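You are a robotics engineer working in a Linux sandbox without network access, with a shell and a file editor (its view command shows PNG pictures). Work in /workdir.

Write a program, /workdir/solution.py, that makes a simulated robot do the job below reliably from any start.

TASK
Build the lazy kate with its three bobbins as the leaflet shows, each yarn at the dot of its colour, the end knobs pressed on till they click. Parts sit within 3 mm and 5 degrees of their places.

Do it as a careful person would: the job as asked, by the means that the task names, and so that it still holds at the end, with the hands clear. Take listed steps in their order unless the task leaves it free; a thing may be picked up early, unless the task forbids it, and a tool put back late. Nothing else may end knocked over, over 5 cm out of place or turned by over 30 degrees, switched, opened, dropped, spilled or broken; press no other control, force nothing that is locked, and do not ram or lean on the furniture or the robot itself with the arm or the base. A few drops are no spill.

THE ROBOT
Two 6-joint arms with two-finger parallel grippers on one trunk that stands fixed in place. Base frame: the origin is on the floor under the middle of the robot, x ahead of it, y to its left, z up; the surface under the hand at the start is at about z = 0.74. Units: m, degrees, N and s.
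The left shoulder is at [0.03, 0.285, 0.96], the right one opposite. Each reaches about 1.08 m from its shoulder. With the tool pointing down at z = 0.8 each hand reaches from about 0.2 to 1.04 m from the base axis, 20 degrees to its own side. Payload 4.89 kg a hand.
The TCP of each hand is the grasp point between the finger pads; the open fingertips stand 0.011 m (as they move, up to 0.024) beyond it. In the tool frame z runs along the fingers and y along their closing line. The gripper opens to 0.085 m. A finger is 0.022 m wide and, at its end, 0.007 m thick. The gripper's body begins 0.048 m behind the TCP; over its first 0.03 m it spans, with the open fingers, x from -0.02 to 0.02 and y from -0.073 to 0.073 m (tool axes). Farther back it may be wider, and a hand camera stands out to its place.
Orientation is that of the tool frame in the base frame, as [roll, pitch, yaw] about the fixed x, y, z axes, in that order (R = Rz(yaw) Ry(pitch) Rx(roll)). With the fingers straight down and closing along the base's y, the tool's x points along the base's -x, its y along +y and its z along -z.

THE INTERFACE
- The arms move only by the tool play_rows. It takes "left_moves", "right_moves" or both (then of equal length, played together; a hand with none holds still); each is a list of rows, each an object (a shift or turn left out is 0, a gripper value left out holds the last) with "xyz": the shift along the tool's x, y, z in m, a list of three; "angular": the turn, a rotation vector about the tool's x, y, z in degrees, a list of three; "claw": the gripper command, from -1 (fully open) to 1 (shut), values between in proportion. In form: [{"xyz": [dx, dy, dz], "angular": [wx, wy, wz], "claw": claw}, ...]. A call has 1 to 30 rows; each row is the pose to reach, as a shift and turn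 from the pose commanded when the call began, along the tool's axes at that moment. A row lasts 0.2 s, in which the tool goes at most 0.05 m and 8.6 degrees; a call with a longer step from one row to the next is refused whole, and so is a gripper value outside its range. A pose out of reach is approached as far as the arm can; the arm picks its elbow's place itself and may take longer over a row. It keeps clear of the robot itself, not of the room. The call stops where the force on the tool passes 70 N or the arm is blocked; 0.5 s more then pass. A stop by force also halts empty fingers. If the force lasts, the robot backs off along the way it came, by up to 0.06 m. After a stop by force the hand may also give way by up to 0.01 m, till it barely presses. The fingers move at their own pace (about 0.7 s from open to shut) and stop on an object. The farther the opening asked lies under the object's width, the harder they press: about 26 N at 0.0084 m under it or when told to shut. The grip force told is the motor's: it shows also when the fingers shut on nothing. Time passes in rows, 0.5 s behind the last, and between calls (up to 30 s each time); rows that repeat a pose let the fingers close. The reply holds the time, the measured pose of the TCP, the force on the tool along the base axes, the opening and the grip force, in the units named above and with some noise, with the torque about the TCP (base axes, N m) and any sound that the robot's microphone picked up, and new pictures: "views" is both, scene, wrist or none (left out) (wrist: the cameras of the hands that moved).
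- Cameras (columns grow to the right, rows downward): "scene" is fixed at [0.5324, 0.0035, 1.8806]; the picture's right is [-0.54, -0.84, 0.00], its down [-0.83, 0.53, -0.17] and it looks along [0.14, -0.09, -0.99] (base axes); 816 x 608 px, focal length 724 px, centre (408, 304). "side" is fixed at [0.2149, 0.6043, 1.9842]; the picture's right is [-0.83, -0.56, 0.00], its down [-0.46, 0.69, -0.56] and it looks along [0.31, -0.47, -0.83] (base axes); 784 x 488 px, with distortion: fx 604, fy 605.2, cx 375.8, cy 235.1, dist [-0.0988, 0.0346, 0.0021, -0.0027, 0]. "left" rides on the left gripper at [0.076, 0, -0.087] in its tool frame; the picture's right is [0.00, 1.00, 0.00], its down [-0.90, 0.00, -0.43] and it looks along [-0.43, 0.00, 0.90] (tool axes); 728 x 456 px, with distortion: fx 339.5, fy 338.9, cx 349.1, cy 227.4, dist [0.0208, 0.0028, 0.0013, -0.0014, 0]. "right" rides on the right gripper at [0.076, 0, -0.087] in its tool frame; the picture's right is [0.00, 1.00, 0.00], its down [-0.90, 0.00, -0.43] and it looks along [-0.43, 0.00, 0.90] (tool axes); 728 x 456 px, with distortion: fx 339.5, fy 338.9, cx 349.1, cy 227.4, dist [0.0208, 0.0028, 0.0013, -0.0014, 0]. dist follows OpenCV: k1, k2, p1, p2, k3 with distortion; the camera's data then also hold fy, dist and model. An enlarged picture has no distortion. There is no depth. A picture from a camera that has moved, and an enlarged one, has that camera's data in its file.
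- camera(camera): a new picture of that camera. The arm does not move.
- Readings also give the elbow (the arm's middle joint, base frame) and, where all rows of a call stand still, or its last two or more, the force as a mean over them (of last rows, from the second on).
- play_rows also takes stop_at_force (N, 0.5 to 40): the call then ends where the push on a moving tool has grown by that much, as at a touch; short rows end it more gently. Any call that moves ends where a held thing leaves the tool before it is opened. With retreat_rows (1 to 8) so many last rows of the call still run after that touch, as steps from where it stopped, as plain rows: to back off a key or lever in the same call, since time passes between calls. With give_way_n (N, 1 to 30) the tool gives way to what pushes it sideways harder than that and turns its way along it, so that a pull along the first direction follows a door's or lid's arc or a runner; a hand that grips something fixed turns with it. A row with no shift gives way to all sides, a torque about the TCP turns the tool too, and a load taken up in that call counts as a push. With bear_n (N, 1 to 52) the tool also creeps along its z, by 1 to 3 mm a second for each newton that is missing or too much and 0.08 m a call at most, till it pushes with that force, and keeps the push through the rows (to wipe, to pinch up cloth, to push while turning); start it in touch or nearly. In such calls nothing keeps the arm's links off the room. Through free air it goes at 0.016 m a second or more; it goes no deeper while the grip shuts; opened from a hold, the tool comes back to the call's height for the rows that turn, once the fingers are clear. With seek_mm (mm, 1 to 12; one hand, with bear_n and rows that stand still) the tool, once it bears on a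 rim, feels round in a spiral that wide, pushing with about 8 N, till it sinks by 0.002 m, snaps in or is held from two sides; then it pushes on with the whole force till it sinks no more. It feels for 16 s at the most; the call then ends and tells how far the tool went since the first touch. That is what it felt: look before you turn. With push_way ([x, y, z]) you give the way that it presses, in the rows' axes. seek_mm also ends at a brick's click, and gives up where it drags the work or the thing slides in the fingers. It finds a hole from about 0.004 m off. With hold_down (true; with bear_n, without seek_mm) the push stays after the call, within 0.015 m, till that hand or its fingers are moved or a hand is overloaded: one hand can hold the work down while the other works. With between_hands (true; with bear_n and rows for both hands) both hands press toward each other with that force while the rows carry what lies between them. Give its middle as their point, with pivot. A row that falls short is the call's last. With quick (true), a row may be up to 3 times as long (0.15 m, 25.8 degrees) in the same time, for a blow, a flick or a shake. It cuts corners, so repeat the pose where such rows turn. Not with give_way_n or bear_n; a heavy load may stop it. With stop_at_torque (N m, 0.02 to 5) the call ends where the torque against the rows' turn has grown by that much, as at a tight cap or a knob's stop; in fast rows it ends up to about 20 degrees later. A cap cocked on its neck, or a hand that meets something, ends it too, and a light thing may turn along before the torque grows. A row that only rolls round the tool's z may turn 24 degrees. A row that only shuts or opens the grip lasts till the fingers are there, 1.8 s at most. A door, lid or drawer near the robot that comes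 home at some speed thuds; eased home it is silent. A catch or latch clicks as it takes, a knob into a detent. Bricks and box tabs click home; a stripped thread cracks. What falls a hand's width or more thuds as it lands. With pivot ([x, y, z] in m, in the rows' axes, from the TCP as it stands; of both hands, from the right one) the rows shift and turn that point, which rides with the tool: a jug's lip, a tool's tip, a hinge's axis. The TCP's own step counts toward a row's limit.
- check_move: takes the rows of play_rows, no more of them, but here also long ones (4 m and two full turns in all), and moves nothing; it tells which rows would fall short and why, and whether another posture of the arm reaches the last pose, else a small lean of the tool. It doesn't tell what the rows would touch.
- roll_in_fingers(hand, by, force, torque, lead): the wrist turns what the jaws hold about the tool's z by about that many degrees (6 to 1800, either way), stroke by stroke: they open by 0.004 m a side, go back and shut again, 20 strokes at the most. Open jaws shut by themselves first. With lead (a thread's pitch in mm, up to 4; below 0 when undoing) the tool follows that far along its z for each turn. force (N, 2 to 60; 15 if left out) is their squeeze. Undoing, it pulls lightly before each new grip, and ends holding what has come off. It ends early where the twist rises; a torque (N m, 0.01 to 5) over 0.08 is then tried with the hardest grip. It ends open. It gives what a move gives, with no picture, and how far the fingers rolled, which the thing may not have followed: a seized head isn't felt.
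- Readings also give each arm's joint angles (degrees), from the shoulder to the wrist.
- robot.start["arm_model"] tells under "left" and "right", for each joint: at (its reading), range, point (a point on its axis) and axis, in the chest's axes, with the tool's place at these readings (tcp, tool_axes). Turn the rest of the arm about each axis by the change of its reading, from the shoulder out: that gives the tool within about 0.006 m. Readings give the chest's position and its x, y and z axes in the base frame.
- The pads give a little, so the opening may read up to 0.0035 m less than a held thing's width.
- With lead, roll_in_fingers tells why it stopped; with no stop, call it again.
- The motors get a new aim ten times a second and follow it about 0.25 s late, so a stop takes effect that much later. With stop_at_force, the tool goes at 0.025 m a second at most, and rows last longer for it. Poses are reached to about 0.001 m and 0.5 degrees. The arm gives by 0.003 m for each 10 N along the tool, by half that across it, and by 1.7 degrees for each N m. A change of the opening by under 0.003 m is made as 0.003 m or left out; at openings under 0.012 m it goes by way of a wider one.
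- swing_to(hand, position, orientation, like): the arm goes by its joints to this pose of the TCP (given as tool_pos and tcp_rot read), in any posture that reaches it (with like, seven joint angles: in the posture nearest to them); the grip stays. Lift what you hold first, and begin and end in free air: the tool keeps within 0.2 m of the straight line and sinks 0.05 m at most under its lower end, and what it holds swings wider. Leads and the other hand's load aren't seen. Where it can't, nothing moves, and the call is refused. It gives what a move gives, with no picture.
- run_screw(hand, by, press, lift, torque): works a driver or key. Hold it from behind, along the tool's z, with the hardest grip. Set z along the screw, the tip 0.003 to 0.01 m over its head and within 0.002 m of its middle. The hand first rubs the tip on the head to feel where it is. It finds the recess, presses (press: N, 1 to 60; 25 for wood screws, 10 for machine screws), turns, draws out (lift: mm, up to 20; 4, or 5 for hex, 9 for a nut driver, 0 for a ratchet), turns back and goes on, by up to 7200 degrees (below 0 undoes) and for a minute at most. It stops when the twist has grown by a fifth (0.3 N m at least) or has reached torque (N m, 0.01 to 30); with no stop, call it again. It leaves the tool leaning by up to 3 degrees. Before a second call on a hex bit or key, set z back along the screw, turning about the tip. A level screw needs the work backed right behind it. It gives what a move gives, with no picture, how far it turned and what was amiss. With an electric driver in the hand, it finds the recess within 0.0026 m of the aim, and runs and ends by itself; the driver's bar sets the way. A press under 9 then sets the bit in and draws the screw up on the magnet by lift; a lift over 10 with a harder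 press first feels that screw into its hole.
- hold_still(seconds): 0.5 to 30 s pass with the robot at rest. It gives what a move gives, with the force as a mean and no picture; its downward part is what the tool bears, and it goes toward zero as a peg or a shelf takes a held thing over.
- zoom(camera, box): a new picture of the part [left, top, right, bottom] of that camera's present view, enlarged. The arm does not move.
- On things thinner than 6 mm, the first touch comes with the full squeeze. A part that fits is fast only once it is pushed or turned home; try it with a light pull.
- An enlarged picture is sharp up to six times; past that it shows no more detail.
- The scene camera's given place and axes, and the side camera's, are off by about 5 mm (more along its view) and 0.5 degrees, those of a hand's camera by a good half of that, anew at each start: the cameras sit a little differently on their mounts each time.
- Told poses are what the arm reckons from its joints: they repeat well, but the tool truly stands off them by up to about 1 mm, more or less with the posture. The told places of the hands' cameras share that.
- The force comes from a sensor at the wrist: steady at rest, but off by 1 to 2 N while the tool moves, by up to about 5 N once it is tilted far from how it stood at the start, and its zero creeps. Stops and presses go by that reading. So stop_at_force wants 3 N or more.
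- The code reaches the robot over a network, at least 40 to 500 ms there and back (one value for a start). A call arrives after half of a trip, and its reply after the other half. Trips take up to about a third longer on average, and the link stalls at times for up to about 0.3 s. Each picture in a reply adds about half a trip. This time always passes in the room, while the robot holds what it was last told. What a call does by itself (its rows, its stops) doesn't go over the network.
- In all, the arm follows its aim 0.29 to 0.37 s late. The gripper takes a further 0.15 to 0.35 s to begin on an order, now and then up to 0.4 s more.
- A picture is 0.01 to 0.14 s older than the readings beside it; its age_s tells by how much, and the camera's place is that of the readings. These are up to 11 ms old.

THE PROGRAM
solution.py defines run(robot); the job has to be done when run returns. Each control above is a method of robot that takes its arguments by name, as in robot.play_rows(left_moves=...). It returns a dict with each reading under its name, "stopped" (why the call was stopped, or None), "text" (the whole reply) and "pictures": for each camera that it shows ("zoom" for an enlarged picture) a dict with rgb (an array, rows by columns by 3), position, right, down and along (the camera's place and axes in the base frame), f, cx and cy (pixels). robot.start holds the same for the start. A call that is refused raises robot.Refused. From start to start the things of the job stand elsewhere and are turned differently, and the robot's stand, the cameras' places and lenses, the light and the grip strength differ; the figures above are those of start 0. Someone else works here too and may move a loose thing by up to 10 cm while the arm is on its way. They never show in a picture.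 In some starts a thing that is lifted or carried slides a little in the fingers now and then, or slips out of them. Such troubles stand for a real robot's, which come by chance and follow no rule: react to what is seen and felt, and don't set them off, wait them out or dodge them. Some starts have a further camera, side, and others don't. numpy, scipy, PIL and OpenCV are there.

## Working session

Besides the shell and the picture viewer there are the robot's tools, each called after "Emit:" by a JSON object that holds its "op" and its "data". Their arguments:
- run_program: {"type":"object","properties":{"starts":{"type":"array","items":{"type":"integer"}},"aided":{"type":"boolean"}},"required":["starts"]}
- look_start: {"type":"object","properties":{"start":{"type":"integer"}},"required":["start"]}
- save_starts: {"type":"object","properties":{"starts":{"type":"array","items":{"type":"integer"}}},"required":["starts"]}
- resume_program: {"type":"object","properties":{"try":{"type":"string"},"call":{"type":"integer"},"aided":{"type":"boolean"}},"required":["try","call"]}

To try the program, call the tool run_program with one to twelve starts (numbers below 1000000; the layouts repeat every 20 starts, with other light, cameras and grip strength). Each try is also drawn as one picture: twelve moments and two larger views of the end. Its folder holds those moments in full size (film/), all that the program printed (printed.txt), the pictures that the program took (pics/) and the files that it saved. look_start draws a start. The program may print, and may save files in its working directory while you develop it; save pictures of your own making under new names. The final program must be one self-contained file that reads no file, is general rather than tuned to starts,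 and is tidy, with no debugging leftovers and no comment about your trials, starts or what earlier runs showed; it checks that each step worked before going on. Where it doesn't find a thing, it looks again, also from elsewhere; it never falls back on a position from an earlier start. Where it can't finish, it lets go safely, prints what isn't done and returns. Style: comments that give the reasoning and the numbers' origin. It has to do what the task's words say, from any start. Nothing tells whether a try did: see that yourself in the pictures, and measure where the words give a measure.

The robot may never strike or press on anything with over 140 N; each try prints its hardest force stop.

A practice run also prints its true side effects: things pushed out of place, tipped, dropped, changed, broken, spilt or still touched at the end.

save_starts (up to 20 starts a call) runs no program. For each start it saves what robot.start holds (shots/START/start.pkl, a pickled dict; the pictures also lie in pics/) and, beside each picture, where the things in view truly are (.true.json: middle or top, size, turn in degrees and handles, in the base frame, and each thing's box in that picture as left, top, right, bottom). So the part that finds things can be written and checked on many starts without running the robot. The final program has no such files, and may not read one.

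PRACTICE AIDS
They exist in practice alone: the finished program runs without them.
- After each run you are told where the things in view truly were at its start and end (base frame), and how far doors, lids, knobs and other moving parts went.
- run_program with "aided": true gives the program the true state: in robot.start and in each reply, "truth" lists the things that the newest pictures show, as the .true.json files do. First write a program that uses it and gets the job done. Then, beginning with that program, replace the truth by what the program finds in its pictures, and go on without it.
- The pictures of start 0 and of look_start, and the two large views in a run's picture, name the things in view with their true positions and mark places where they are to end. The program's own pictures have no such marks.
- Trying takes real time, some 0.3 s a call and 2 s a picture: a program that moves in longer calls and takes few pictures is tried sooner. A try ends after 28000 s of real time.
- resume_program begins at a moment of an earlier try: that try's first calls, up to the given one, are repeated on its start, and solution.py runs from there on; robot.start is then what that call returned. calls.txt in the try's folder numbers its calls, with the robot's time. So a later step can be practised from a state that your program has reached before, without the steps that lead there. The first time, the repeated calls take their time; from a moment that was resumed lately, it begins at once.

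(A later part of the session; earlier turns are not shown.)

```bash
cd /workdir && cat src/a_head.py src/b_shapes.py
```

```text
import copy
import functools
import itertools

import cv2
import numpy as np
from scipy.optimize import least_squares
from scipy.spatial.transform import Rotation

MM = 0.001
UP = np.array([0.0, 0.0, 1.0])


# ---------------------------------------------------------------- geometry

def unit(v):
    v = np.asarray(v, float)
    return v / np.maximum(np.linalg.norm(v, axis=-1, keepdims=True), 1e-12)


def turn(axis, degrees):
    return Rotation.from_rotvec(unit(axis) * np.radians(degrees)).as_matrix()


def angle_between(a, b):
    return float(np.degrees(np.arccos(np.clip(unit(a) @ unit(b), -1, 1))))


def heading(v):
    return float(np.degrees(np.arctan2(v[1], v[0])))


def half_turn(degrees):
    """The same line's heading between -90 and 90."""
    return (degrees + 90) % 180 - 90


def swing(a, b):
    """The smallest rotation that takes direction a to direction b."""
    axis = np.cross(a, b)
    if np.linalg.norm(axis) < 1e-9:
        axis = np.cross(a, [0.6, 0.8, 0.1])
    return turn(axis, angle_between(a, b))


class Pose:
    """A rigid placement: pose(points) maps the thing's own axes to the outer frame."""

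    def __init__(self, p=(0, 0, 0), R=None):
        self.p = np.array(p, float)
        self.R = np.eye(3) if R is None else np.array(R, float)

    def __call__(self, points):
        return np.asarray(points, float) @ self.R.T + self.p

    def __mul__(self, other):
        return Pose(self(other.p), self.R @ other.R)

    def inverse(self):
        return Pose(-self.p @ self.R, self.R.T)

    def shifted(self, by):
        return Pose(self.p + by, self.R)

    def raised(self, by):
        return self.shifted(UP * by)

    def nudged(self, six):
        """Shifted and turned (radians, about its own origin) along the outer axes."""
        return Pose(self.p + six[:3], Rotation.from_rotvec(six[3:]).as_matrix() @ self.R)

    def offset_to(self, other):
        """The six numbers that nudge this pose into the other."""
        return np.r_[other.p - self.p, Rotation.from_matrix(other.R @ self.R.T).as_rotvec()]

    @property
    def axis(self):
        return self.R[:, 2]


# ------------------------------------------------------------------ shapes
# A shape's origin is the middle of its top face and its z points up. All sizes
# are in mm, as measured in enlarged pictures of the parts.

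def circle(radius, z, centre=(0, 0), count=48):
    """Points, tangents and outward directions round a level circle."""
    a = np.linspace(0, 2 * np.pi, count, endpoint=False)
    out = np.stack([np.cos(a), np.sin(a), 0 * a], 1)
    return radius * out + [centre[0], centre[1], z], np.cross(UP, out), out


def segment(a, b, spacing=4 * MM):
    count = max(2, int(np.linalg.norm(b - a) / spacing))
    along = (np.arange(count)[:, None] + 0.5) / count
    return a + along * (b - a), np.tile(unit(b - a), (count, 1))


def joined(curves):
    return np.concatenate([c[0] for c in curves]), np.concatenate([c[1] for c in curves])


class Turned:
    """A round part, given by its (radius, height) profile from the top's middle outward and down."""

    def __init__(self, *profile, faint=(), smooth=(), sunk=()):
        self.sunk = sunk        # corners of the profile that the rim hides in a view from the side
        self.faint = faint      # corners that only a close look tells from their neighbours
        self.smooth = smooth    # rounded corners, which show only against what lies behind them
        self.profile = np.array(profile, float) * MM
        self.squash = np.ones(3)
        self.radius = self.profile[:, 0].max()
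        self.height = -self.profile[:, 1].min()
        self.width = 2 * self.radius
        self.half = np.array([self.radius, self.radius, self.height / 2])
        self.middle = -self.half[2] * UP
        self.hull = np.concatenate([circle(r, z, count=16)[0] for r, z in self.profile])

    def outline(self, eye, fine):
        """Points and tangents of the edges that show from eye (in the part's own axes)."""
        steps = np.diff(self.profile, axis=0)
        normals = unit(np.stack([-steps[:, 1], steps[:, 0]], 1))
        curves = []
        for i, (r, z) in enumerate(self.profile):
            end_on = unit(eye - z * UP)[2] * np.sign(z - self.middle[2]) > 0.35
            if r > 0 and (fine or i not in self.faint) and (end_on or i not in self.sunk):
                points, tangents, out = circle(r, z, count=int(np.clip(r / MM * 4, 16, 64)))
                facing = [np.sum((nr * out + nz * UP) * (eye - points), 1) > 0 for nr, nz in normals[max(i - 1, 0):i + 1]]
                shown = facing[0] ^ facing[-1] if i in self.smooth else facing[0] | facing[-1]
                curves.append((points[shown], tangents[shown]))
        for (r0, z0), (r1, z1), (nr, nz) in zip(self.profile, self.profile[1:], normals):
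            # A wall's silhouette is where the line of sight grazes it.
            if nr > 0.5 and z0 - z1 > 2 * MM:
                cosine = (r0 + (z0 - eye[2]) * nz / nr) / max(np.hypot(*eye[:2]), 1e-6)
                for side in (-1, 1) if abs(cosine) < 1 else ():
                    a = np.arctan2(eye[1], eye[0]) + side * np.arccos(cosine)
                    out = np.array([np.cos(a), np.sin(a), 0])
                    curves.append(segment(r0 * out + z0 * UP, r1 * out + z1 * UP, max(2 * MM, (z0 - z1) / 20)))
        return [part * self.squash for part in joined(curves)]

    def squashed(self, *by):
        other = copy.copy(self)
        other.squash = np.array(by, float)
        return other

    def distance(self, points):
        """Signed distance to the enclosing cylinder."""
        return outside([np.hypot(points[..., 0], points[..., 1]) - self.radius,
                        abs(points[..., 2] + self.height / 2) - self.height / 2])


class Board:
    """A box with circles (x, y, radius, z) marked on or bored into its top face."""

    def __init__(self, size, circles=(), middle_y=0, bevel=0):
        self.corner = (np.array(size, float) - bevel) * MM / 2      # an edge shows along the middle of its bevel
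        self.half = np.array(size, float) * MM / 2
        self.middle = np.array([0, middle_y * MM, -self.half[2]])
        self.circles = np.array(circles, float).reshape(-1, 4) * MM
        self.width, self.height = 2 * self.half[1:]
        self.hull = self.middle + self.half * list(itertools.product((-1, 1), repeat=3))

    def outline(self, eye, fine):
        curves = []
        if eye[2] > 0:
            curves += [circle(r, z, (x, y), 24) for x, y, r, z in self.circles]
        for i, j in ((0, 1), (0, 2), (1, 2)):
            for si, sj in itertools.product((-1, 1), repeat=2):
                if max(si * (eye - self.middle)[i] - self.half[i], sj * (eye - self.middle)[j] - self.half[j]) > 0:
                    at, along = np.zeros(3), np.zeros(3)
                    at[[i, j]] = si * self.corner[i], sj * self.corner[j]
                    along[3 - i - j] = self.corner[3 - i - j]
                    curves.append(segment(self.middle + at - along, self.middle + at + along, 8 * MM))
        return joined(curves)

    def distance(self, points):
        return outside(np.moveaxis(abs(points - self.middle) - self.half, -1, 0))


def outside(gaps):
    gaps = np.asarray(gaps)
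    return np.linalg.norm(np.maximum(gaps, 0), axis=0) + np.minimum(gaps.max(axis=0), 0)


def two_ended(height, *profile, **corners):
    """A round part that is the same either way up, from the upper half of its profile."""
    last = 2 * len(profile) - 1
    return Turned(*profile, *[(r, -height - z) for r, z in reversed(profile)],
                  **{kind: which + tuple(last - i for i in which) for kind, which in corners.items()})


def ring(radius, height):
    """A disc with 0.8 mm chamfers, whose 8.6 mm bore has a 1 mm lead-in."""
    return two_ended(height, (4.3, -1), (5.3, 0), (radius - 0.8, 0), (radius, -0.8), faint=(1, 2), sunk=(0,))


def rod_top(length):
    """So much (m) of a rod from its thin end down."""
    shaft = [(3, -25), (4, -25.5), (4, -length / MM)] if length > 26 * MM else [(3, -length / MM)]
    return Turned((0, 0), (1.8, 0), (3, -3), *shaft)


PLACES = np.array([[-95, 0, 0], [0, 0, 0], [95, 0, 0]]) * MM     # the base's holes, 6 mm off its centre line
DOTS = PLACES + [0, -42.1 * MM, 0]
SOCKETS = np.array([[-35, 75, 0], [20, 75, 0], [75, 75, 0]]) * MM    # where the thick tray holds the rods
HOLE_DEPTH = 21 * MM
SOCKET_DEPTH = 22 * MM

BASE = Board((290, 100, 32), [c for x in (-95, 0, 95) for c in ((x, 0, 4.15, -1), (x, -42.1, 9, 0.1))], -6, 0.8)
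BAR = Board((240, 26, 12), [(x, 0, 3.3, 0) for x in (-95, 0, 95)], bevel=0.8)
THICK_TRAY = Board((270, 220, 28), bevel=0.8)
THIN_TRAY = Board((260, 260, 12), bevel=0.8)
LEAFLET = Board((420, 300, 4))
LEAFLET_LEAN = 60
ROD = Turned((0, 0), (1.8, 0), (3, -3), (3, -25), (4, -25.5), (4, -151), (3, -152), (0, -152))
ROD_HEAD = Turned((0, 0), (1.8, 0), (3, -3), (3, -6), smooth=(2, 3))
WASHER = ring(15, 9)
WHORL = ring(28, 14)
FLANGE = ring(28, 10)
CORE = two_ended(70, (3.8, 0), (5.25, 0), (6.25, -2.4), (16.8, -1.5), (19, -0.8), (21.2, -3),
                 faint=(1,), smooth=(4, 5), sunk=(0, 1, 2, 3))
KNOB = Turned((0, 0), (9, 0), (11.5, -4.9), (11.5, -17), (9, -19), (0, -19), smooth=(2, 3, 4))

YARNS = ("red", "yellow", "blue")
SHAPES = {"rod": ROD, "washer": WASHER, "whorl": WHORL, "flange": FLANGE, "bar": BAR, "knob": KNOB,
          "base": BASE, "thick tray": THICK_TRAY, "thin tray": THIN_TRAY, "leaflet": LEAFLET,
          **{yarn + " core": CORE for yarn in YARNS}}


class Thing:
    def __init__(self, name, pose, score=1.0):
        self.name, self.pose, self.score = name, pose, score
        self.kind = name.split()[-1]
        self.shape = SHAPES[name]
        self.middle = pose(self.shape.middle)
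        self.hull = pose(self.shape.hull)
        self.lies = angle_between(pose.axis, UP) > 60

    def distance(self, points):
        return self.shape.distance(self.pose.inverse()(points))
```

```bash
cd /workdir && cat src/c_view.py src/d_survey.py
```

```text
# ------------------------------------------------------------------ seeing

class View:
    """A picture with its camera. mount corrects the told camera pose."""

    def __init__(self, picture, mount=Pose()):
        self.rgb = np.ascontiguousarray(picture["rgb"], np.float32)
        axes = np.array([picture["right"], picture["down"], picture["along"]], float).T
        self.told = Pose(picture["position"], Rotation.from_matrix(axes).as_matrix())
        self.camera = self.told * mount
        self.focal = np.array([picture["f"], picture.get("fy", picture["f"])], float)
        self.centre = np.array([picture["cx"], picture["cy"]], float) - 0.5     # told from the first pixel's corner
        self.dist = picture.get("dist")
        self.size = np.array(self.rgb.shape[1::-1])
        self.blockers = []      # (shape, pose) of what may hide the thing looked at
        self._blurred = {}

    def project(self, points, camera=None):
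        camera = camera or self.camera
        q = (np.asarray(points, float) - camera.p) @ camera.R
        depth = np.maximum(q[..., 2], 1e-3)
        x, y = np.clip(q[..., 0] / depth, -2, 2), np.clip(q[..., 1] / depth, -2, 2)
        if self.dist is not None:
            k1, k2, p1, p2, k3 = self.dist
            r = x * x + y * y
            gain = 1 + r * (k1 + r * (k2 + r * k3))
            x, y = x * gain + 2 * p1 * x * y + p2 * (r + 2 * x * x), y * gain + p1 * (r + 2 * y * y) + 2 * p2 * x * y
        return np.stack([x, y], -1) * self.focal + self.centre

    def contains(self, pixels, margin=3):
        return np.all((pixels >= margin) & (pixels <= self.size - 1 - margin), axis=-1)

    def pixel_size(self, point):
        return float((point - self.camera.p) @ self.camera.axis / self.focal[0])

    def at_height(self, point, z):
        """Where the line of sight through point (or each of several) meets the level z."""
        ray = point - self.camera.p
        return self.camera.p + ray * (z - self.camera.p[2]) / ray[..., 2:]

    def hidden(self, points):
        """Whether a blocker (taken as its enclosing box) lies between the camera and each point."""
        hidden = np.zeros(points.shape[:-1], bool)
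        for shape, pose in self.blockers:
            back = pose.inverse()
            eye = back(self.camera.p) - shape.middle
            rays = back(points) - shape.middle - eye + 1e-12
            a, b = (-shape.half - eye) / rays, (shape.half - eye) / rays
            enter, leave = np.minimum(a, b).max(-1), np.maximum(a, b).min(-1)
            hidden |= (enter < leave) & (enter < 1) & (leave > 0)
        return hidden

    def blurred(self, sigma):
        """The smoothed picture, lifted a little so that grain in the dark is no large relative change."""
        if sigma not in self._blurred:
            self._blurred[sigma] = cv2.GaussianBlur(self.rgb, (0, 0), sigma) + 25
        return self._blurred[sigma]

    @staticmethod
    def sample(image, pixels):
        flat = np.asarray(pixels, np.float32).reshape(-1, 2)
        padded = np.pad(flat, ((0, -len(flat) % 1024), (0, 0))).reshape(-1, 1024, 2)
        values = cv2.remap(image, padded, None, cv2.INTER_LINEAR, borderMode=cv2.BORDER_REPLICATE)
        return values.reshape(-1, *image.shape[2:])[:len(flat)].reshape(*pixels.shape[:-1], *image.shape[2:])

    def edges_of(self, shape, pose):
        """The shape's visible edge points (own axes), their pixels and their normals in the picture."""
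        points, tangents = shape.outline(pose.inverse()(self.camera.p), self.pixel_size(pose.p) < FINE_PIXEL)
        pixels = self.project(pose(points))
        along = unit(self.project(pose(points + tangents * 1e-4)) - pixels)
        keep = self.contains(pixels) & ~self.hidden(pose(points))
        return points[keep], pixels[keep], along[keep][:, ::-1] * [1, -1]

    def scores(self, shape, pose, shifts, sigma):
        """How well the picture's edges follow the outline (0 to 1), for each shift of the pose."""
        points, _, normals = self.edges_of(shape, pose)
        if len(points) < 8:
            return np.zeros(len(shifts))
        thin = slice(None, None, 1 + len(points) // 160)
        points, normals = points[thin], normals[thin]
        pixels = self.project(pose(points) + shifts[:, None])
        image = self.blurred(sigma)

        def step(way):
            return np.linalg.norm(np.log(self.sample(image, pixels + way * sigma) / self.sample(image, pixels - way * sigma)), axis=-1)

        across, along = step(normals), step(normals[:, ::-1] * [1, -1])
        # Texture and crossing edges change the picture along the outline too, and so earn nothing.
        return np.mean((across - along) / (across + along + EDGE_STEP) * self.contains(pixels), axis=1)

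    def match(self, shape, pose, reach, sigma):
        """For each outline point the nearest clear edge within reach pixels across it, with a weight."""
        points, pixels, normals = self.edges_of(shape, pose)
        if len(points) == 0:
            return points, pixels, normals, np.zeros(0)
        offsets = np.arange(-reach - 1.5, reach + 1.6, 0.5)
        line = pixels[:, None] + offsets[:, None] * normals[:, None]
        side = normals[:, None, ::-1] * [1, -1]
        profile = sum(self.sample(self.blurred(sigma), line + side * k * sigma) for k in (-1.5, 0, 1.5)) / 3
        profile /= profile.mean(axis=1, keepdims=True)      # an edge counts alike in light and shade
        slope = np.linalg.norm(profile[:, 4:] - profile[:, :-4], axis=-1) * sigma
        left, middle, right = slope[:, :-2], slope[:, 1:-1], slope[:, 2:]
        offsets = offsets[3:-3]
        clear = (middle >= left) & (middle > right)
        strength = clear * middle ** 2 / (middle ** 2 + EDGE_STEP ** 2)
        best = np.arange(len(points)), np.argmax(strength * np.exp(-(offsets / reach) ** 2), axis=1)
        fine = 0.25 * (left[best] - right[best]) / np.minimum(left[best] - 2 * middle[best] + right[best], -1e-9)
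        return points, pixels + (offsets[best[1]] + np.clip(fine, -0.5, 0.5))[:, None] * normals, normals, strength[best]


EDGE_STEP = 0.08        # a relative change of colour well above the grain: about 5 % in each channel
FINE_PIXEL = 0.22 * MM  # with pixels under this, both edges of a 0.8 mm chamfer show apart


def grid(span, step, axes=((1, 0, 0), (0, 1, 0))):
    """All shifts up to span (one for all, or one for each axis) along the axes."""
    ticks = [np.arange(-int(s / step), int(s / step) + 1) * step for s in np.broadcast_to(span, len(axes))]
    return np.stack(np.meshgrid(*ticks), -1).reshape(-1, len(axes)) @ np.array(axes, float)


def search(views, shape, poses, shifts, step):
    """The best of the poses under the best of the shifts, which lie step apart; and its score."""
    best = None
    for pose in poses:
        score = np.mean([view.scores(shape, pose, shifts, round(max(0.7, 0.6 * step / view.pixel_size(pose.p)), 1))
                         for view in views], axis=0)
        if best is None or score.max() > best[1]:
            best = pose.shifted(shifts[score.argmax()]), float(score.max())
    return best


def misfit(view, matches, pose, camera=None):
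    points, pixels, normals, _ = matches
    return np.sum((view.project(pose(points), camera) - pixels) * normals, axis=1)


def refine(views, shape, pose, doubt, reaches=(4, 3, 2, 1.5, 1.5), prior=None):
    """Fit the outline to the edges. doubt: how far (3 x m, 3 x degrees) the prior pose may be off.

    Returns the pose and the share of its outline that lies on edges."""
    prior = prior or pose
    doubt = np.array(doubt, float) * np.repeat([1, np.radians(1)], 3) + 1e-7
    share = 0.0
    for reach in reaches:
        matches = [view.match(shape, pose, reach, max(0.7, reach / 4)) for view in views]
        clear = np.concatenate([m[3] for m in matches])
        if len(clear) < 8:
            return pose, 0.0

        def errors(trial):
            return np.concatenate([misfit(view, m, trial) for view, m in zip(views, matches)])

        for _ in range(3):
            error = errors(pose)
            slopes = np.stack([(errors(pose.nudged(d * 1e-5)) - error) / 1e-5 for d in np.eye(6)], 1) * doubt
            # Neighbouring points err together, so each counts as if it were good to 2 pixels only.
            weight = clear / (1 + (3 * error / reach) ** 2) / 2 ** 2
            off = prior.offset_to(pose) / doubt
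            pose = pose.nudged(-doubt * np.linalg.solve(slopes.T * weight @ slopes + np.eye(6), slopes.T @ (weight * error) + off))
        pixel = np.concatenate([np.full(len(m[3]), view.pixel_size(pose.p)) for view, m in zip(views, matches)])
        share = float(np.mean(clear * (abs(errors(pose)) < np.maximum(1, 0.25 * MM / pixel))))
    return pose, share


def agreement(views, shape, pose):
    """The outline's score in the view that bears it out least, on a scale (0.25 mm) that is alike for all fits."""
    return float(min(view.scores(shape, pose, np.zeros((1, 3)), round(max(0.8, 0.25 * MM / view.pixel_size(pose.p)), 1))[0]
                     for view in views))


def fit(views, shape, poses, shifts, step, doubt):
    """Search, then refine. Returns the pose and its agreement with the pictures."""
    pose, _ = search(views, shape, poses, shifts, step)
    reach = max(3, 1.2 * step / min(view.pixel_size(pose.p) for view in views))
    pose, _ = refine(views, shape, pose, doubt, np.geomspace(reach, 1.5, 5).round(1))
    return pose, agreement(views, shape, pose)


# --------------------------------------------------------------- surveying

# Tints are (log red/green, log blue/green, log brightness) less the table's own, which takes
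# out each camera's colour cast and exposure. Mean and spread, as sampled from pictures.
TINTS = {
    "table": ((0, 0, 0), (0.05, 0.07, 0.25)),
    "shadow": ((0.03, 0, -0.6), (0.06, 0.09, 0.25)),
    "teal": ((-0.33, 0.38, -0.05), (0.06, 0.07, 0.25)),
    "cherry": ((0.22, -0.11, -0.05), (0.07, 0.1, 0.25)),
    "walnut": ((0.14, 0.08, -0.38), (0.07, 0.09, 0.2)),
    "maple": ((-0.09, 0.08, 0.35), (0.05, 0.07, 0.15)),
    "black": ((-0.2, 0.33, -0.85), (0.12, 0.1, 0.25)),
    "white": ((-0.22, 0.34, 0.5), (0.07, 0.08, 0.2)),
    "red": ((1.05, 0.37, -0.65), (0.3, 0.15, 0.35)),
    "yellow": ((-0.03, -1.0, -0.2), (0.1, 0.3, 0.35)),
    "blue": ((-0.75, 1.05, -0.45), (0.18, 0.22, 0.35)),
}
COLOURS = {"base": "cherry", "bar": "cherry", "thick tray": "teal", "thin tray": "teal", "washer": "black",
           "whorl": "walnut", "flange": "maple", "knob": "white", **{yarn + " core": yarn for yarn in YARNS}}

TABLE_LEVEL = 0.74          # as the task tells; measured again on the base
CELL = 2.5 * MM
CELLS = np.stack(np.meshgrid(np.arange(0.36, 1.12, CELL), np.arange(-0.72, 0.7, CELL),
                             TABLE_LEVEL + 0.025, indexing="ij"), -1)[:, :, 0]      # all that the hands reach


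def tint_of(rgb):
    log = np.log(rgb + 6)       # lifted, so that grain in the dark is no colour
    return np.stack([log[..., 0] - log[..., 1], log[..., 2] - log[..., 1], log.mean(-1)], -1)


def grown(mask, cells):
    return cv2.dilate(mask.astype(np.uint8), cv2.getStructuringElement(cv2.MORPH_ELLIPSE, (2 * cells + 1,) * 2)) > 0


def stencil(mask):
    """Weights that give 1 for a patch of just this shape: colour inside counts for it, colour round it against."""
    rim = grown(mask, 4) & ~grown(mask, 1)
    return (mask / max(mask.sum(), 1) - 0.6 * rim / max(rim.sum(), 1)).astype(np.float32)


class Chart:
    """A picture redrawn as a plan of the table, with each cell's chance of having each colour."""

    def __init__(self, view):
        self.view = view
        self.pixels = view.project(CELLS)
        self.seen = view.contains(self.pixels) & ~view.hidden(CELLS)
        tints = tint_of(view.sample(cv2.GaussianBlur(view.rgb, (0, 0), 0.7), self.pixels))
        warm = tints[self.seen & (tints[..., 1] < -0.2)][::7]
        table = np.median(warm, axis=0) if len(warm) else np.zeros(3)
        for _ in range(8):      # the table's tint is the commonest of the warm ones
            weight = np.exp(-np.sum(((warm - table) / TINTS["table"][1]) ** 2, -1) / 2) + 1e-12
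            table = weight @ warm / weight.sum() if len(warm) else table
        odds = {name: (1 + np.sum(((tints - table - mean) / spread) ** 2, -1) / 6) ** -4.5
                for name, (mean, spread) in TINTS.items()}
        total = sum(odds.values()) + 1e-3       # with a little left for "none of these"
        self.chance = {name: (odd / total * self.seen).astype(np.float32) for name, odd in odds.items()}

    def cell_of(self, points):
        """The (row, column) behind or in front of which the camera sees each point."""
        return (self.view.at_height(points, CELLS[0, 0, 2]) - CELLS[0, 0])[..., :2] / CELL

    def cover(self, thing, corner, size):
        """Which cells of a window the thing covers in the picture."""
        hull = cv2.convexHull(((self.cell_of(thing.hull) - corner)[:, ::-1] * 16).astype(np.int32))
        return cv2.fillPoly(np.zeros(size, np.uint8), [hull], 255, cv2.LINE_AA, shift=4) > 200

    def erase(self, thing, margin=2, colours=TINTS):
        covered = grown(self.cover(thing, 0, self.seen.shape), margin)
        for colour in colours:
            self.chance[colour][covered] = 0

    def overlay(self, thing, slack):
        """The thing shifted by up to slack cells so that it covers its colour best, scored by that."""
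        cells = self.cell_of(thing.hull)
        corner = cells.min(0).astype(int) - 5
        size = cells.max(0).astype(int) + 6 - corner
        rows, columns = [np.clip(np.arange(c - slack, c + s + slack), 0, n - 1) for c, s, n in zip(corner, size, self.seen.shape)]
        fill = cv2.matchTemplate(self.chance[COLOURS[thing.name]][np.ix_(rows, columns)],
                                 stencil(self.cover(thing, corner, size)), cv2.TM_CCORR)
        shift = (np.array(np.unravel_index(fill.argmax(), fill.shape)) - slack) * CELL
        return Thing(thing.name, thing.pose.shifted([*shift, 0]), float(fill.max()))

    def peaks(self, name, count):
        """Up to count places (point, heading) where a patch has this thing's colour and footprint."""
        shape = SHAPES[name]
        ticks = np.arange(-int(np.hypot(*shape.half[:2]) / CELL) - 5, int(np.hypot(*shape.half[:2]) / CELL) + 6) * CELL
        around = np.stack(np.meshgrid(ticks, ticks, 0, indexing="ij"), -1)[:, :, 0]
        headings = np.arange(0, 180, 5) if isinstance(shape, Board) else [0]
        fills = []
        for yaw in headings:
            footprint = shape.distance(around @ turn(UP, yaw) + shape.middle) < 0
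            fills.append(cv2.filter2D(self.chance[COLOURS[name]], -1, stencil(footprint), borderType=cv2.BORDER_CONSTANT))
        fill, best = np.max(fills, axis=0), np.argmax(fills, axis=0)
        found = []
        while len(found) < count and fill.max() > 0.15:
            at = np.unravel_index(fill.argmax(), fill.shape)
            found.append((CELLS[at], headings[best[at]]))
            fill[np.linalg.norm(CELLS - CELLS[at], axis=-1) < 0.9 * max(shape.width, shape.height)] = 0
        return found

    def leaflet(self, level):
        """The leaflet stands behind the work, on the near edge of the largest white patch."""
        white = (self.chance["white"] > 0.5) & (CELLS[..., 0] > 0.7)
        count, labels, stats, _ = cv2.connectedComponentsWithStats(
            cv2.morphologyEx(white.astype(np.uint8), cv2.MORPH_CLOSE, np.ones((3, 3))))
        if count < 2 or stats[1:, cv2.CC_STAT_AREA].max() * CELL ** 2 < 0.004:
            return None
        patch = CELLS[labels == 1 + stats[1:, cv2.CC_STAT_AREA].argmax()]
        hull = cv2.approxPolyDP(cv2.convexHull(patch[:, :2].astype(np.float32)), 5 * MM, True)[:, 0]
        near = np.argmin(np.roll(hull, -1, axis=0)[:, 1] - hull[:, 1])      # the hull runs anticlockwise
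        left, right = [self.view.at_height(np.r_[hull[i % len(hull)], patch[0, 2]], level) for i in (near, near + 1)]
        R = turn(UP, heading(right - left)) @ turn([1, 0, 0], LEAFLET_LEAN)
        return Thing("leaflet", Pose((left + right) / 2 + R[:, 1] * LEAFLET.half[1], R))


def resting(shape, R, point, floor):
    """The pose of orientation R that has the shape's middle over point and its lowest part on floor."""
    if isinstance(shape, Board):
        drop = abs(R[2]) @ shape.half
    else:
        drop = abs(R[2, 2]) * shape.half[2] + np.hypot(*R[2, :2]) * shape.radius
    return Pose(np.r_[point[:2], floor + drop] - R @ shape.middle, R)


def lying(yaw):
    """On its side, with its top toward yaw."""
    return turn(UP, yaw) @ turn([0, 1, 0], 90)


class Table:
    """What is known to stand where."""

    def __init__(self):
        self.level = TABLE_LEVEL
        self.base = None
        self.leaflet = None
        self.trays = []
        self.loose = []
        self.built = {}         # (name, place): pose in the base's axes

    def kate(self):
        return [Thing("base", self.base)] + [Thing(name, self.base * pose) for (name, _), pose in self.built.items()]

    def things(self):
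        return self.kate() + self.trays + self.loose + ([self.leaflet] if self.leaflet else [])

    def floors(self, point, doubt):
        """The levels on which a thing that is within doubt of point may rest."""
        levels, on_table = [], True
        for board in self.trays + ([Thing("base", self.base)] if self.base else []):
            gap = outside(abs(board.pose.inverse()(point) - board.shape.middle)[:2] - board.shape.half[:2])
            levels += [self.level + board.shape.height] * int(gap < doubt)
            on_table &= gap > -doubt
        return levels + [self.level] * int(on_table)

    def missing(self, name):
        return (1 if name == "bar" or name.endswith("core") else 3) - sum(built == name for built, _ in self.built)

    def find(self, chart, name, count):
        """The best count patches of this thing's colour whose edges fit its shape too."""
        view, shape, found = chart.view, SHAPES[name], []
        for point, yaw in chart.peaks(name, count + 2):
            if isinstance(shape, Board):
                turns = [turn(UP, yaw + by + half) for by in (-3, -1.5, 0, 1.5, 3) for half in (0, 180)[:1 + (shape is BASE)]]
            else:
                turns = [np.eye(3)] + [lying(yaw) for yaw in range(0, 180, 12) if shape is CORE]
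            loose = shape not in (BASE, THICK_TRAY, THIN_TRAY)
            guesses = []
            for R, floor in itertools.product(turns, self.floors(point, 40 * MM) if loose else [self.level]):
                middle = view.at_height(point, resting(shape, R, point, floor)(shape.middle)[2])
                guess = chart.overlay(Thing(name, resting(shape, R, middle, floor)), 8)
                guess.score -= 0.2 * (loose and floor not in self.floors(guess.middle, 2 * MM))
                guesses.append(guess)
            fill = max(guess.score for guess in guesses)
            step = max(MM, view.pixel_size(point))
            pose, score = search([view], shape, [g.pose for g in guesses if g.score > fill - 0.06], grid(5 * MM, step), step)
            pose, _ = refine([view], shape, pose, [2 * MM, 2 * MM, 0, 0, 0, 4], (2, 1.5, 1.5))
            found.append(Thing(name, pose, score * fill))
        kept = []
        for thing in sorted(found, key=lambda thing: -thing.score):
            if thing.score > PLAUSIBLE and all(other.distance(thing.middle) > 0 for other in kept):
                kept.append(thing)
        return kept[:count]

    def find_rods(self, view):
        """Polished rods have no colour of their own. The tray's sockets say where to look for them,
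        and as the tray looks alike when turned half round, the edges seen there say on which side first."""
        shape, rods = rod_top(ROD.height - SOCKET_DEPTH), []
        for tray, half in itertools.product([tray for tray in self.trays if tray.shape is THICK_TRAY], (0, 180)):
            poses = [Pose(socket + UP * shape.height) for socket in (tray.pose * Pose(R=turn(UP, half)))(SOCKETS)]
            step = view.pixel_size(poses[0].p) / 2
            scores = [search([view], shape, [pose], grid(3 * MM, step), step)[1] for pose in poses]
            rods += [Thing("rod", pose, (score + max(scores)) / 2) for pose, score in zip(poses, scores)]
        return rods

    def find_base(self, chart):
        """Take the chart's word for the base where that is unknown or no longer fits its known place."""
        step = chart.view.pixel_size(CELLS[150, 280])

        def score(pose):
            return search([chart.view], BASE, [pose], grid(4 * MM, step), step)[1]

        for found in self.find(chart, "base", 1):
            if self.base is None:
                self.base = found.pose
            elif np.linalg.norm(found.middle - self.base(BASE.middle)) > 8 * MM and score(found.pose) > score(self.base):
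                R = found.pose.R @ turn(UP, 0 if found.pose.R[:, 0] @ self.base.R[:, 0] > 0 else 180)
                self.base = resting(BASE, R, found.middle, self.level)

    def free_spots(self, near):
        """Points between the trays and the base, where there is surely table, the nearest first."""
        corners = np.concatenate([thing.hull[:, :2] for thing in self.trays + self.kate()[:1]])
        outline = cv2.convexHull(corners.astype(np.float32))
        spots = [spot for spot in CELLS[::8, ::8].reshape(-1, 3) if cv2.pointPolygonTest(outline, tuple(spot[:2]), True) > 35 * MM]
        return sorted(spots, key=lambda spot: np.linalg.norm(spot[:2] - near))

    def survey(self, chart):
        """Replace what is known by what the chart shows, as far as it sees."""
        def out_of_sight(thing):
            return not chart.view.contains(chart.view.project(thing.middle), 20) or chart.view.hidden(thing.middle)

        self.leaflet = self.leaflet or chart.leaflet(self.level)
        if self.leaflet:
            chart.erase(self.leaflet, 4)
        for name in ("thick tray", "thin tray"):
            if not any(tray.name == name and out_of_sight(tray) for tray in self.trays):
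                self.trays = [tray for tray in self.trays if tray.name != name] + self.find(chart, name, 1)
        base, *built = self.kate()
        chart.erase(base, colours=["cherry"])
        for thing in built:
            chart.erase(thing)
        self.loose = [thing for thing in self.loose if out_of_sight(thing)]
        for name in ("washer", "whorl", "flange", "bar", "knob", *[yarn + " core" for yarn in YARNS]):
            if self.missing(name):
                self.loose += self.find(chart, name, self.missing(name))
        if self.missing("rod") and not any(thing.name == "rod" for thing in self.loose):
            self.loose += self.find_rods(chart.view)


PLAUSIBLE = 0.1
```

```bash
cd /workdir && cat src/e_hand.py
```

```text
# ------------------------------------------------------------------ moving

FULL_OPEN = 85 * MM
CAMERA_AT = np.array([76, 0, -87]) * MM     # the hand camera in the tool frame
FAST = 45 * MM                              # a row's length in free air; 50 mm are allowed
STRETCH = 0.9                               # from the first joint's axis to the wrist, nearly straight (arm_model)


class Setback(Exception):
    """A step went otherwise than planned. The job then looks round and tries again."""


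def pointing_down(yaw, lean=0):
    """At yaw 0 the fingers close along y and the camera is on the robot's side. A lean above 0 lifts that side."""
    return turn(UP, yaw) @ turn([0, 1, 0], lean) @ np.diag([-1.0, 1.0, -1.0])


def camera_on(point, R, distance, off):
    """The tool pose of orientation R whose camera sees point from distance, off degrees from the tool's z."""
    ray = np.array([-np.sin(np.radians(off)), 0, np.cos(np.radians(off))])
    return Pose(point - R @ (CAMERA_AT + distance * ray), R)


def tip_reach(opening):
    """How far the fingertips stand beyond the TCP: they ride on 57 mm links, 11 mm out when open, 24 when shut."""
    return 0.024 - 0.057 + np.sqrt(0.057 ** 2 - (opening / 2 - 0.006) ** 2)


@functools.lru_cache(maxsize=None)
def gripper(millimetres):
    """The gripper at this opening, as boxes (the camera's first) and as points on them, in the tool frame.

    The spans (mm) are the task's figures, filled in from pictures of the hand."""
    gap, tip = millimetres / 2, tip_reach(millimetres * MM) / MM
    spans = [((62, 100), (-14, 14), (-118, -80)), ((-56, -31), (-18, 18), (-124, -80)),
             ((-42, 42), (-42, 42), (-300, -95)), ((-20, 20), (-73, 73), (-100, -48))]
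    for side in (-1, 1):
        spans += [((-11, 11), (side * gap, side * (gap + 7.5)), (tip - 38, tip)),
                  ((-9, 9), (side * (gap + 7.5), side * (gap + 15)), (tip - 42, tip - 6)),
                  ((-18, 18), (side * gap, side * (gap + 38)), (tip - 65, tip - 41))]
    boxes, points = [], []
    for span in np.sort(spans):
        size = np.ptp(span, axis=1)
        boxes.append((Board(size), Pose(np.r_[span[:2].mean(axis=1), span[2, 1]] * MM)))
        lattice = np.array(list(itertools.product(*[np.linspace(*ends, min(8, 2 + int(s / 6))) for ends, s in zip(span, size)])))
        points.append(lattice[np.any(np.isclose(lattice[..., None], span), axis=(1, 2))] * MM)
    return boxes, np.concatenate(points)


def clearance(tool, opening, things):
    """The least gap between the gripper and those things that reach up to it."""
    boxes, points = gripper(round(opening / MM))
    points = tool(points)
    things = [thing for thing in things if thing.hull[:, 2].max() > points[:, 2].min()]
    if not things:
        return 1.0
    hulls = tool.inverse()(np.concatenate([thing.hull for thing in things]))
    return min([thing.distance(points).min() for thing in things] + [box.distance(hulls - at.p).min() for box, at in boxes])


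class Load(Thing):
    """A thing in the fingers, placed in the tool frame."""

    def __init__(self, name, pose):
        super().__init__(name, pose)
        self.foot = pose(-self.shape.height * UP)
        self.tilt = angle_between(pose.axis, -UP)

    @classmethod
    def taken(cls, thing, tool):
        """The flat pads centre the thing, and square it to their closing line."""
        pose = tool.inverse() * thing.pose
        axis = unit(pose.axis * [1, 0, 1])
        R = np.column_stack([np.cross([0, 1, 0], axis), [0, 1, 0], axis])
        return cls(thing.name, Pose(pose(thing.shape.middle) * [1, 0, 1] - R @ thing.shape.middle, R))

    def upright(self, yaw):
        """The tool's orientation, about yaw, in which the load stands upright."""
        R = pointing_down(yaw)
        return swing(R @ self.pose.axis, UP) @ R

    def over(self, point, yaw):
        """The tool's pose in which the load stands upright with its lower end at point."""
        R = self.upright(yaw)
        return Pose(point - R @ self.foot, R)


class Hand:
    def __init__(self, robot, side):
        self.robot, self.side = robot, side
        self.outward = 1 if side == "left" else -1
        self.shoulder = np.array([0.06, 0.42 * self.outward, 0.96])     # where the first two joints' axes cross
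        self.clicks = 0
        self.read(robot.start)
        self.aim = self.pose        # the commanded pose, from which rows are reckoned
        self.lens = View(robot.start["pictures"][side])
        self.eye = self.pose.inverse() * self.lens.told
        self.mount = Pose()
        self.load = None

    def read(self, reply):
        self.reply = reply
        self.pose = Pose(reply[self.side + "_tool_pos"],
                         Rotation.from_euler("xyz", reply[self.side + "_tcp_rot"], degrees=True).as_matrix())
        self.opening = reply[self.side + "_width"]
        self.clicks += sum(line.startswith("heard") and ("snap" in line or "click" in line) for line in reply["text"].splitlines())

    def rows_to(self, targets, step):
        """Poses that lead from the aim through the targets, 8 degrees and a step (one, or one a target) apart at most."""
        poses, last = [], self.aim
        for target, step in zip(targets, np.broadcast_to(step, len(targets))):
            six = last.offset_to(target)
            count = int(np.ceil(max(np.linalg.norm(six[:3]) / step, np.degrees(np.linalg.norm(six[3:])) / 8, 1e-6)))
            poses += [last.nudged(six * k / count) for k in range(1, count + 1)]
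            last = target
        return poses

    def row(self, pose):
        relative = self.aim.inverse() * pose
        return {"xyz": relative.p.tolist(), "angular": Rotation.from_matrix(relative.R).as_rotvec(degrees=True).tolist()}

    def move(self, *targets, step=FAST, opening=None, **feel):
        """Go through the targets, and come to rest. With options to feel its way by, the move may end early."""
        poses = self.rows_to(targets, step)
        poses += poses[-1:] * (not feel)
        for first in range(0, len(poses), 30):
            part = poses[first:first + 30]
            rows = [self.row(pose) for pose in part]
            if opening is not None:
                rows[0]["claw"] = float(np.clip(1 - 2 * opening / FULL_OPEN, -1, 1))
            self.read(self.robot.play_rows(**{self.side + "_moves": rows}, **feel))
            self.aim = part[-1]
            if self.reply["stopped"]:
                break
        # The arm's own aim shifts unseen where it stops or falls short, so ours is drawn toward the readings.
        error = self.aim.offset_to(self.pose)
        astray = self.reply["stopped"] or np.linalg.norm(error[:3]) > 5 * MM or np.linalg.norm(error[3:]) > np.radians(2)
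        self.aim = self.pose if astray else self.aim.nudged(0.4 * error)
        if self.load and not self.grips(self.load.shape):
            lost, self.load = self.load, None
            raise Setback(f"the {lost.name} has left the fingers")
        if astray and not feel:
            raise Setback(f"the {self.side} arm did not arrive: {self.reply['stopped']}")

    def grips(self, shape):
        """Whether the opening fits the shape; pads and rubber give by a few millimetres."""
        return -2.5 * MM < shape.width - self.opening < (10 * MM if shape is WASHER else 4 * MM)

    def line_up(self, target, point, within):
        """Steer out what joint friction leaves between a point of the tool and its place in target.

        The tool sinks 2 mm with each correction, so that no joint has to reverse for the way down."""
        for _ in range(4):
            error = (self.pose * Pose(point)).offset_to(target * Pose(point)) * [1, 1, 0, 1, 1, 1]
            if np.linalg.norm(error[:2]) < within and abs(error[5]) < within / 0.1:
                break
            self.move((self.aim * Pose(point)).nudged(0.7 * error).raised(-2 * MM) * Pose(-point))

    def overreach(self, pose):
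        """By how much the arm would be stretched too far."""
        wrist = pose([0, 0, -0.242]) - self.shoulder
        return max(0, np.hypot(*wrist[:2]) - np.sqrt(STRETCH ** 2 - wrist[2] ** 2))

    def within_reach(self, pose):
        """The pose, drawn in level toward the shoulder as far as need be."""
        return pose.shifted(unit((self.shoulder - pose([0, 0, -0.242])) * [1, 1, 0]) * self.overreach(pose))

    def reaches(self, pose):
        return self.overreach(pose) < 30 * MM and "fall short" not in self.robot.check_move(**{self.side + "_moves": [self.row(pose)]})["text"]

    def carried(self):
        return Thing(self.load.name, self.pose * self.load.pose)

    def look(self, points=None, margin=0, at_load=False):
        """A picture: the whole view, or the part round these points, at most six times enlarged."""
        if points is None:
            picture = self.robot.camera(camera=self.side)["pictures"][self.side]
        else:
            camera = self.pose * self.eye * self.mount
            ways = np.vstack([camera.R.T[:2], -camera.R.T[:2]])
            pixels = self.lens.project(np.reshape(points, (-1, 1, 3)) + margin * ways, camera).reshape(-1, 2)
            pixels = np.clip(pixels, 0, self.lens.size)
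            half = self.lens.size * np.clip(np.max(np.ptp(pixels, axis=0) / self.lens.size), 1 / 6, 0.98) / 2
            middle = np.clip((pixels.min(0) + pixels.max(0)) / 2, half, self.lens.size - half)
            picture = self.robot.zoom(camera=self.side, box=np.r_[middle - half, middle + half].tolist())["pictures"]["zoom"]
        view = View(picture, self.mount)
        view.blockers = [(box, self.pose * at) for box, at in gripper(round(self.opening / MM))[0][4 if at_load else 1:]]
        if self.load and not at_load:
            view.blockers.append((self.load.shape, self.carried().pose))
        return view
```

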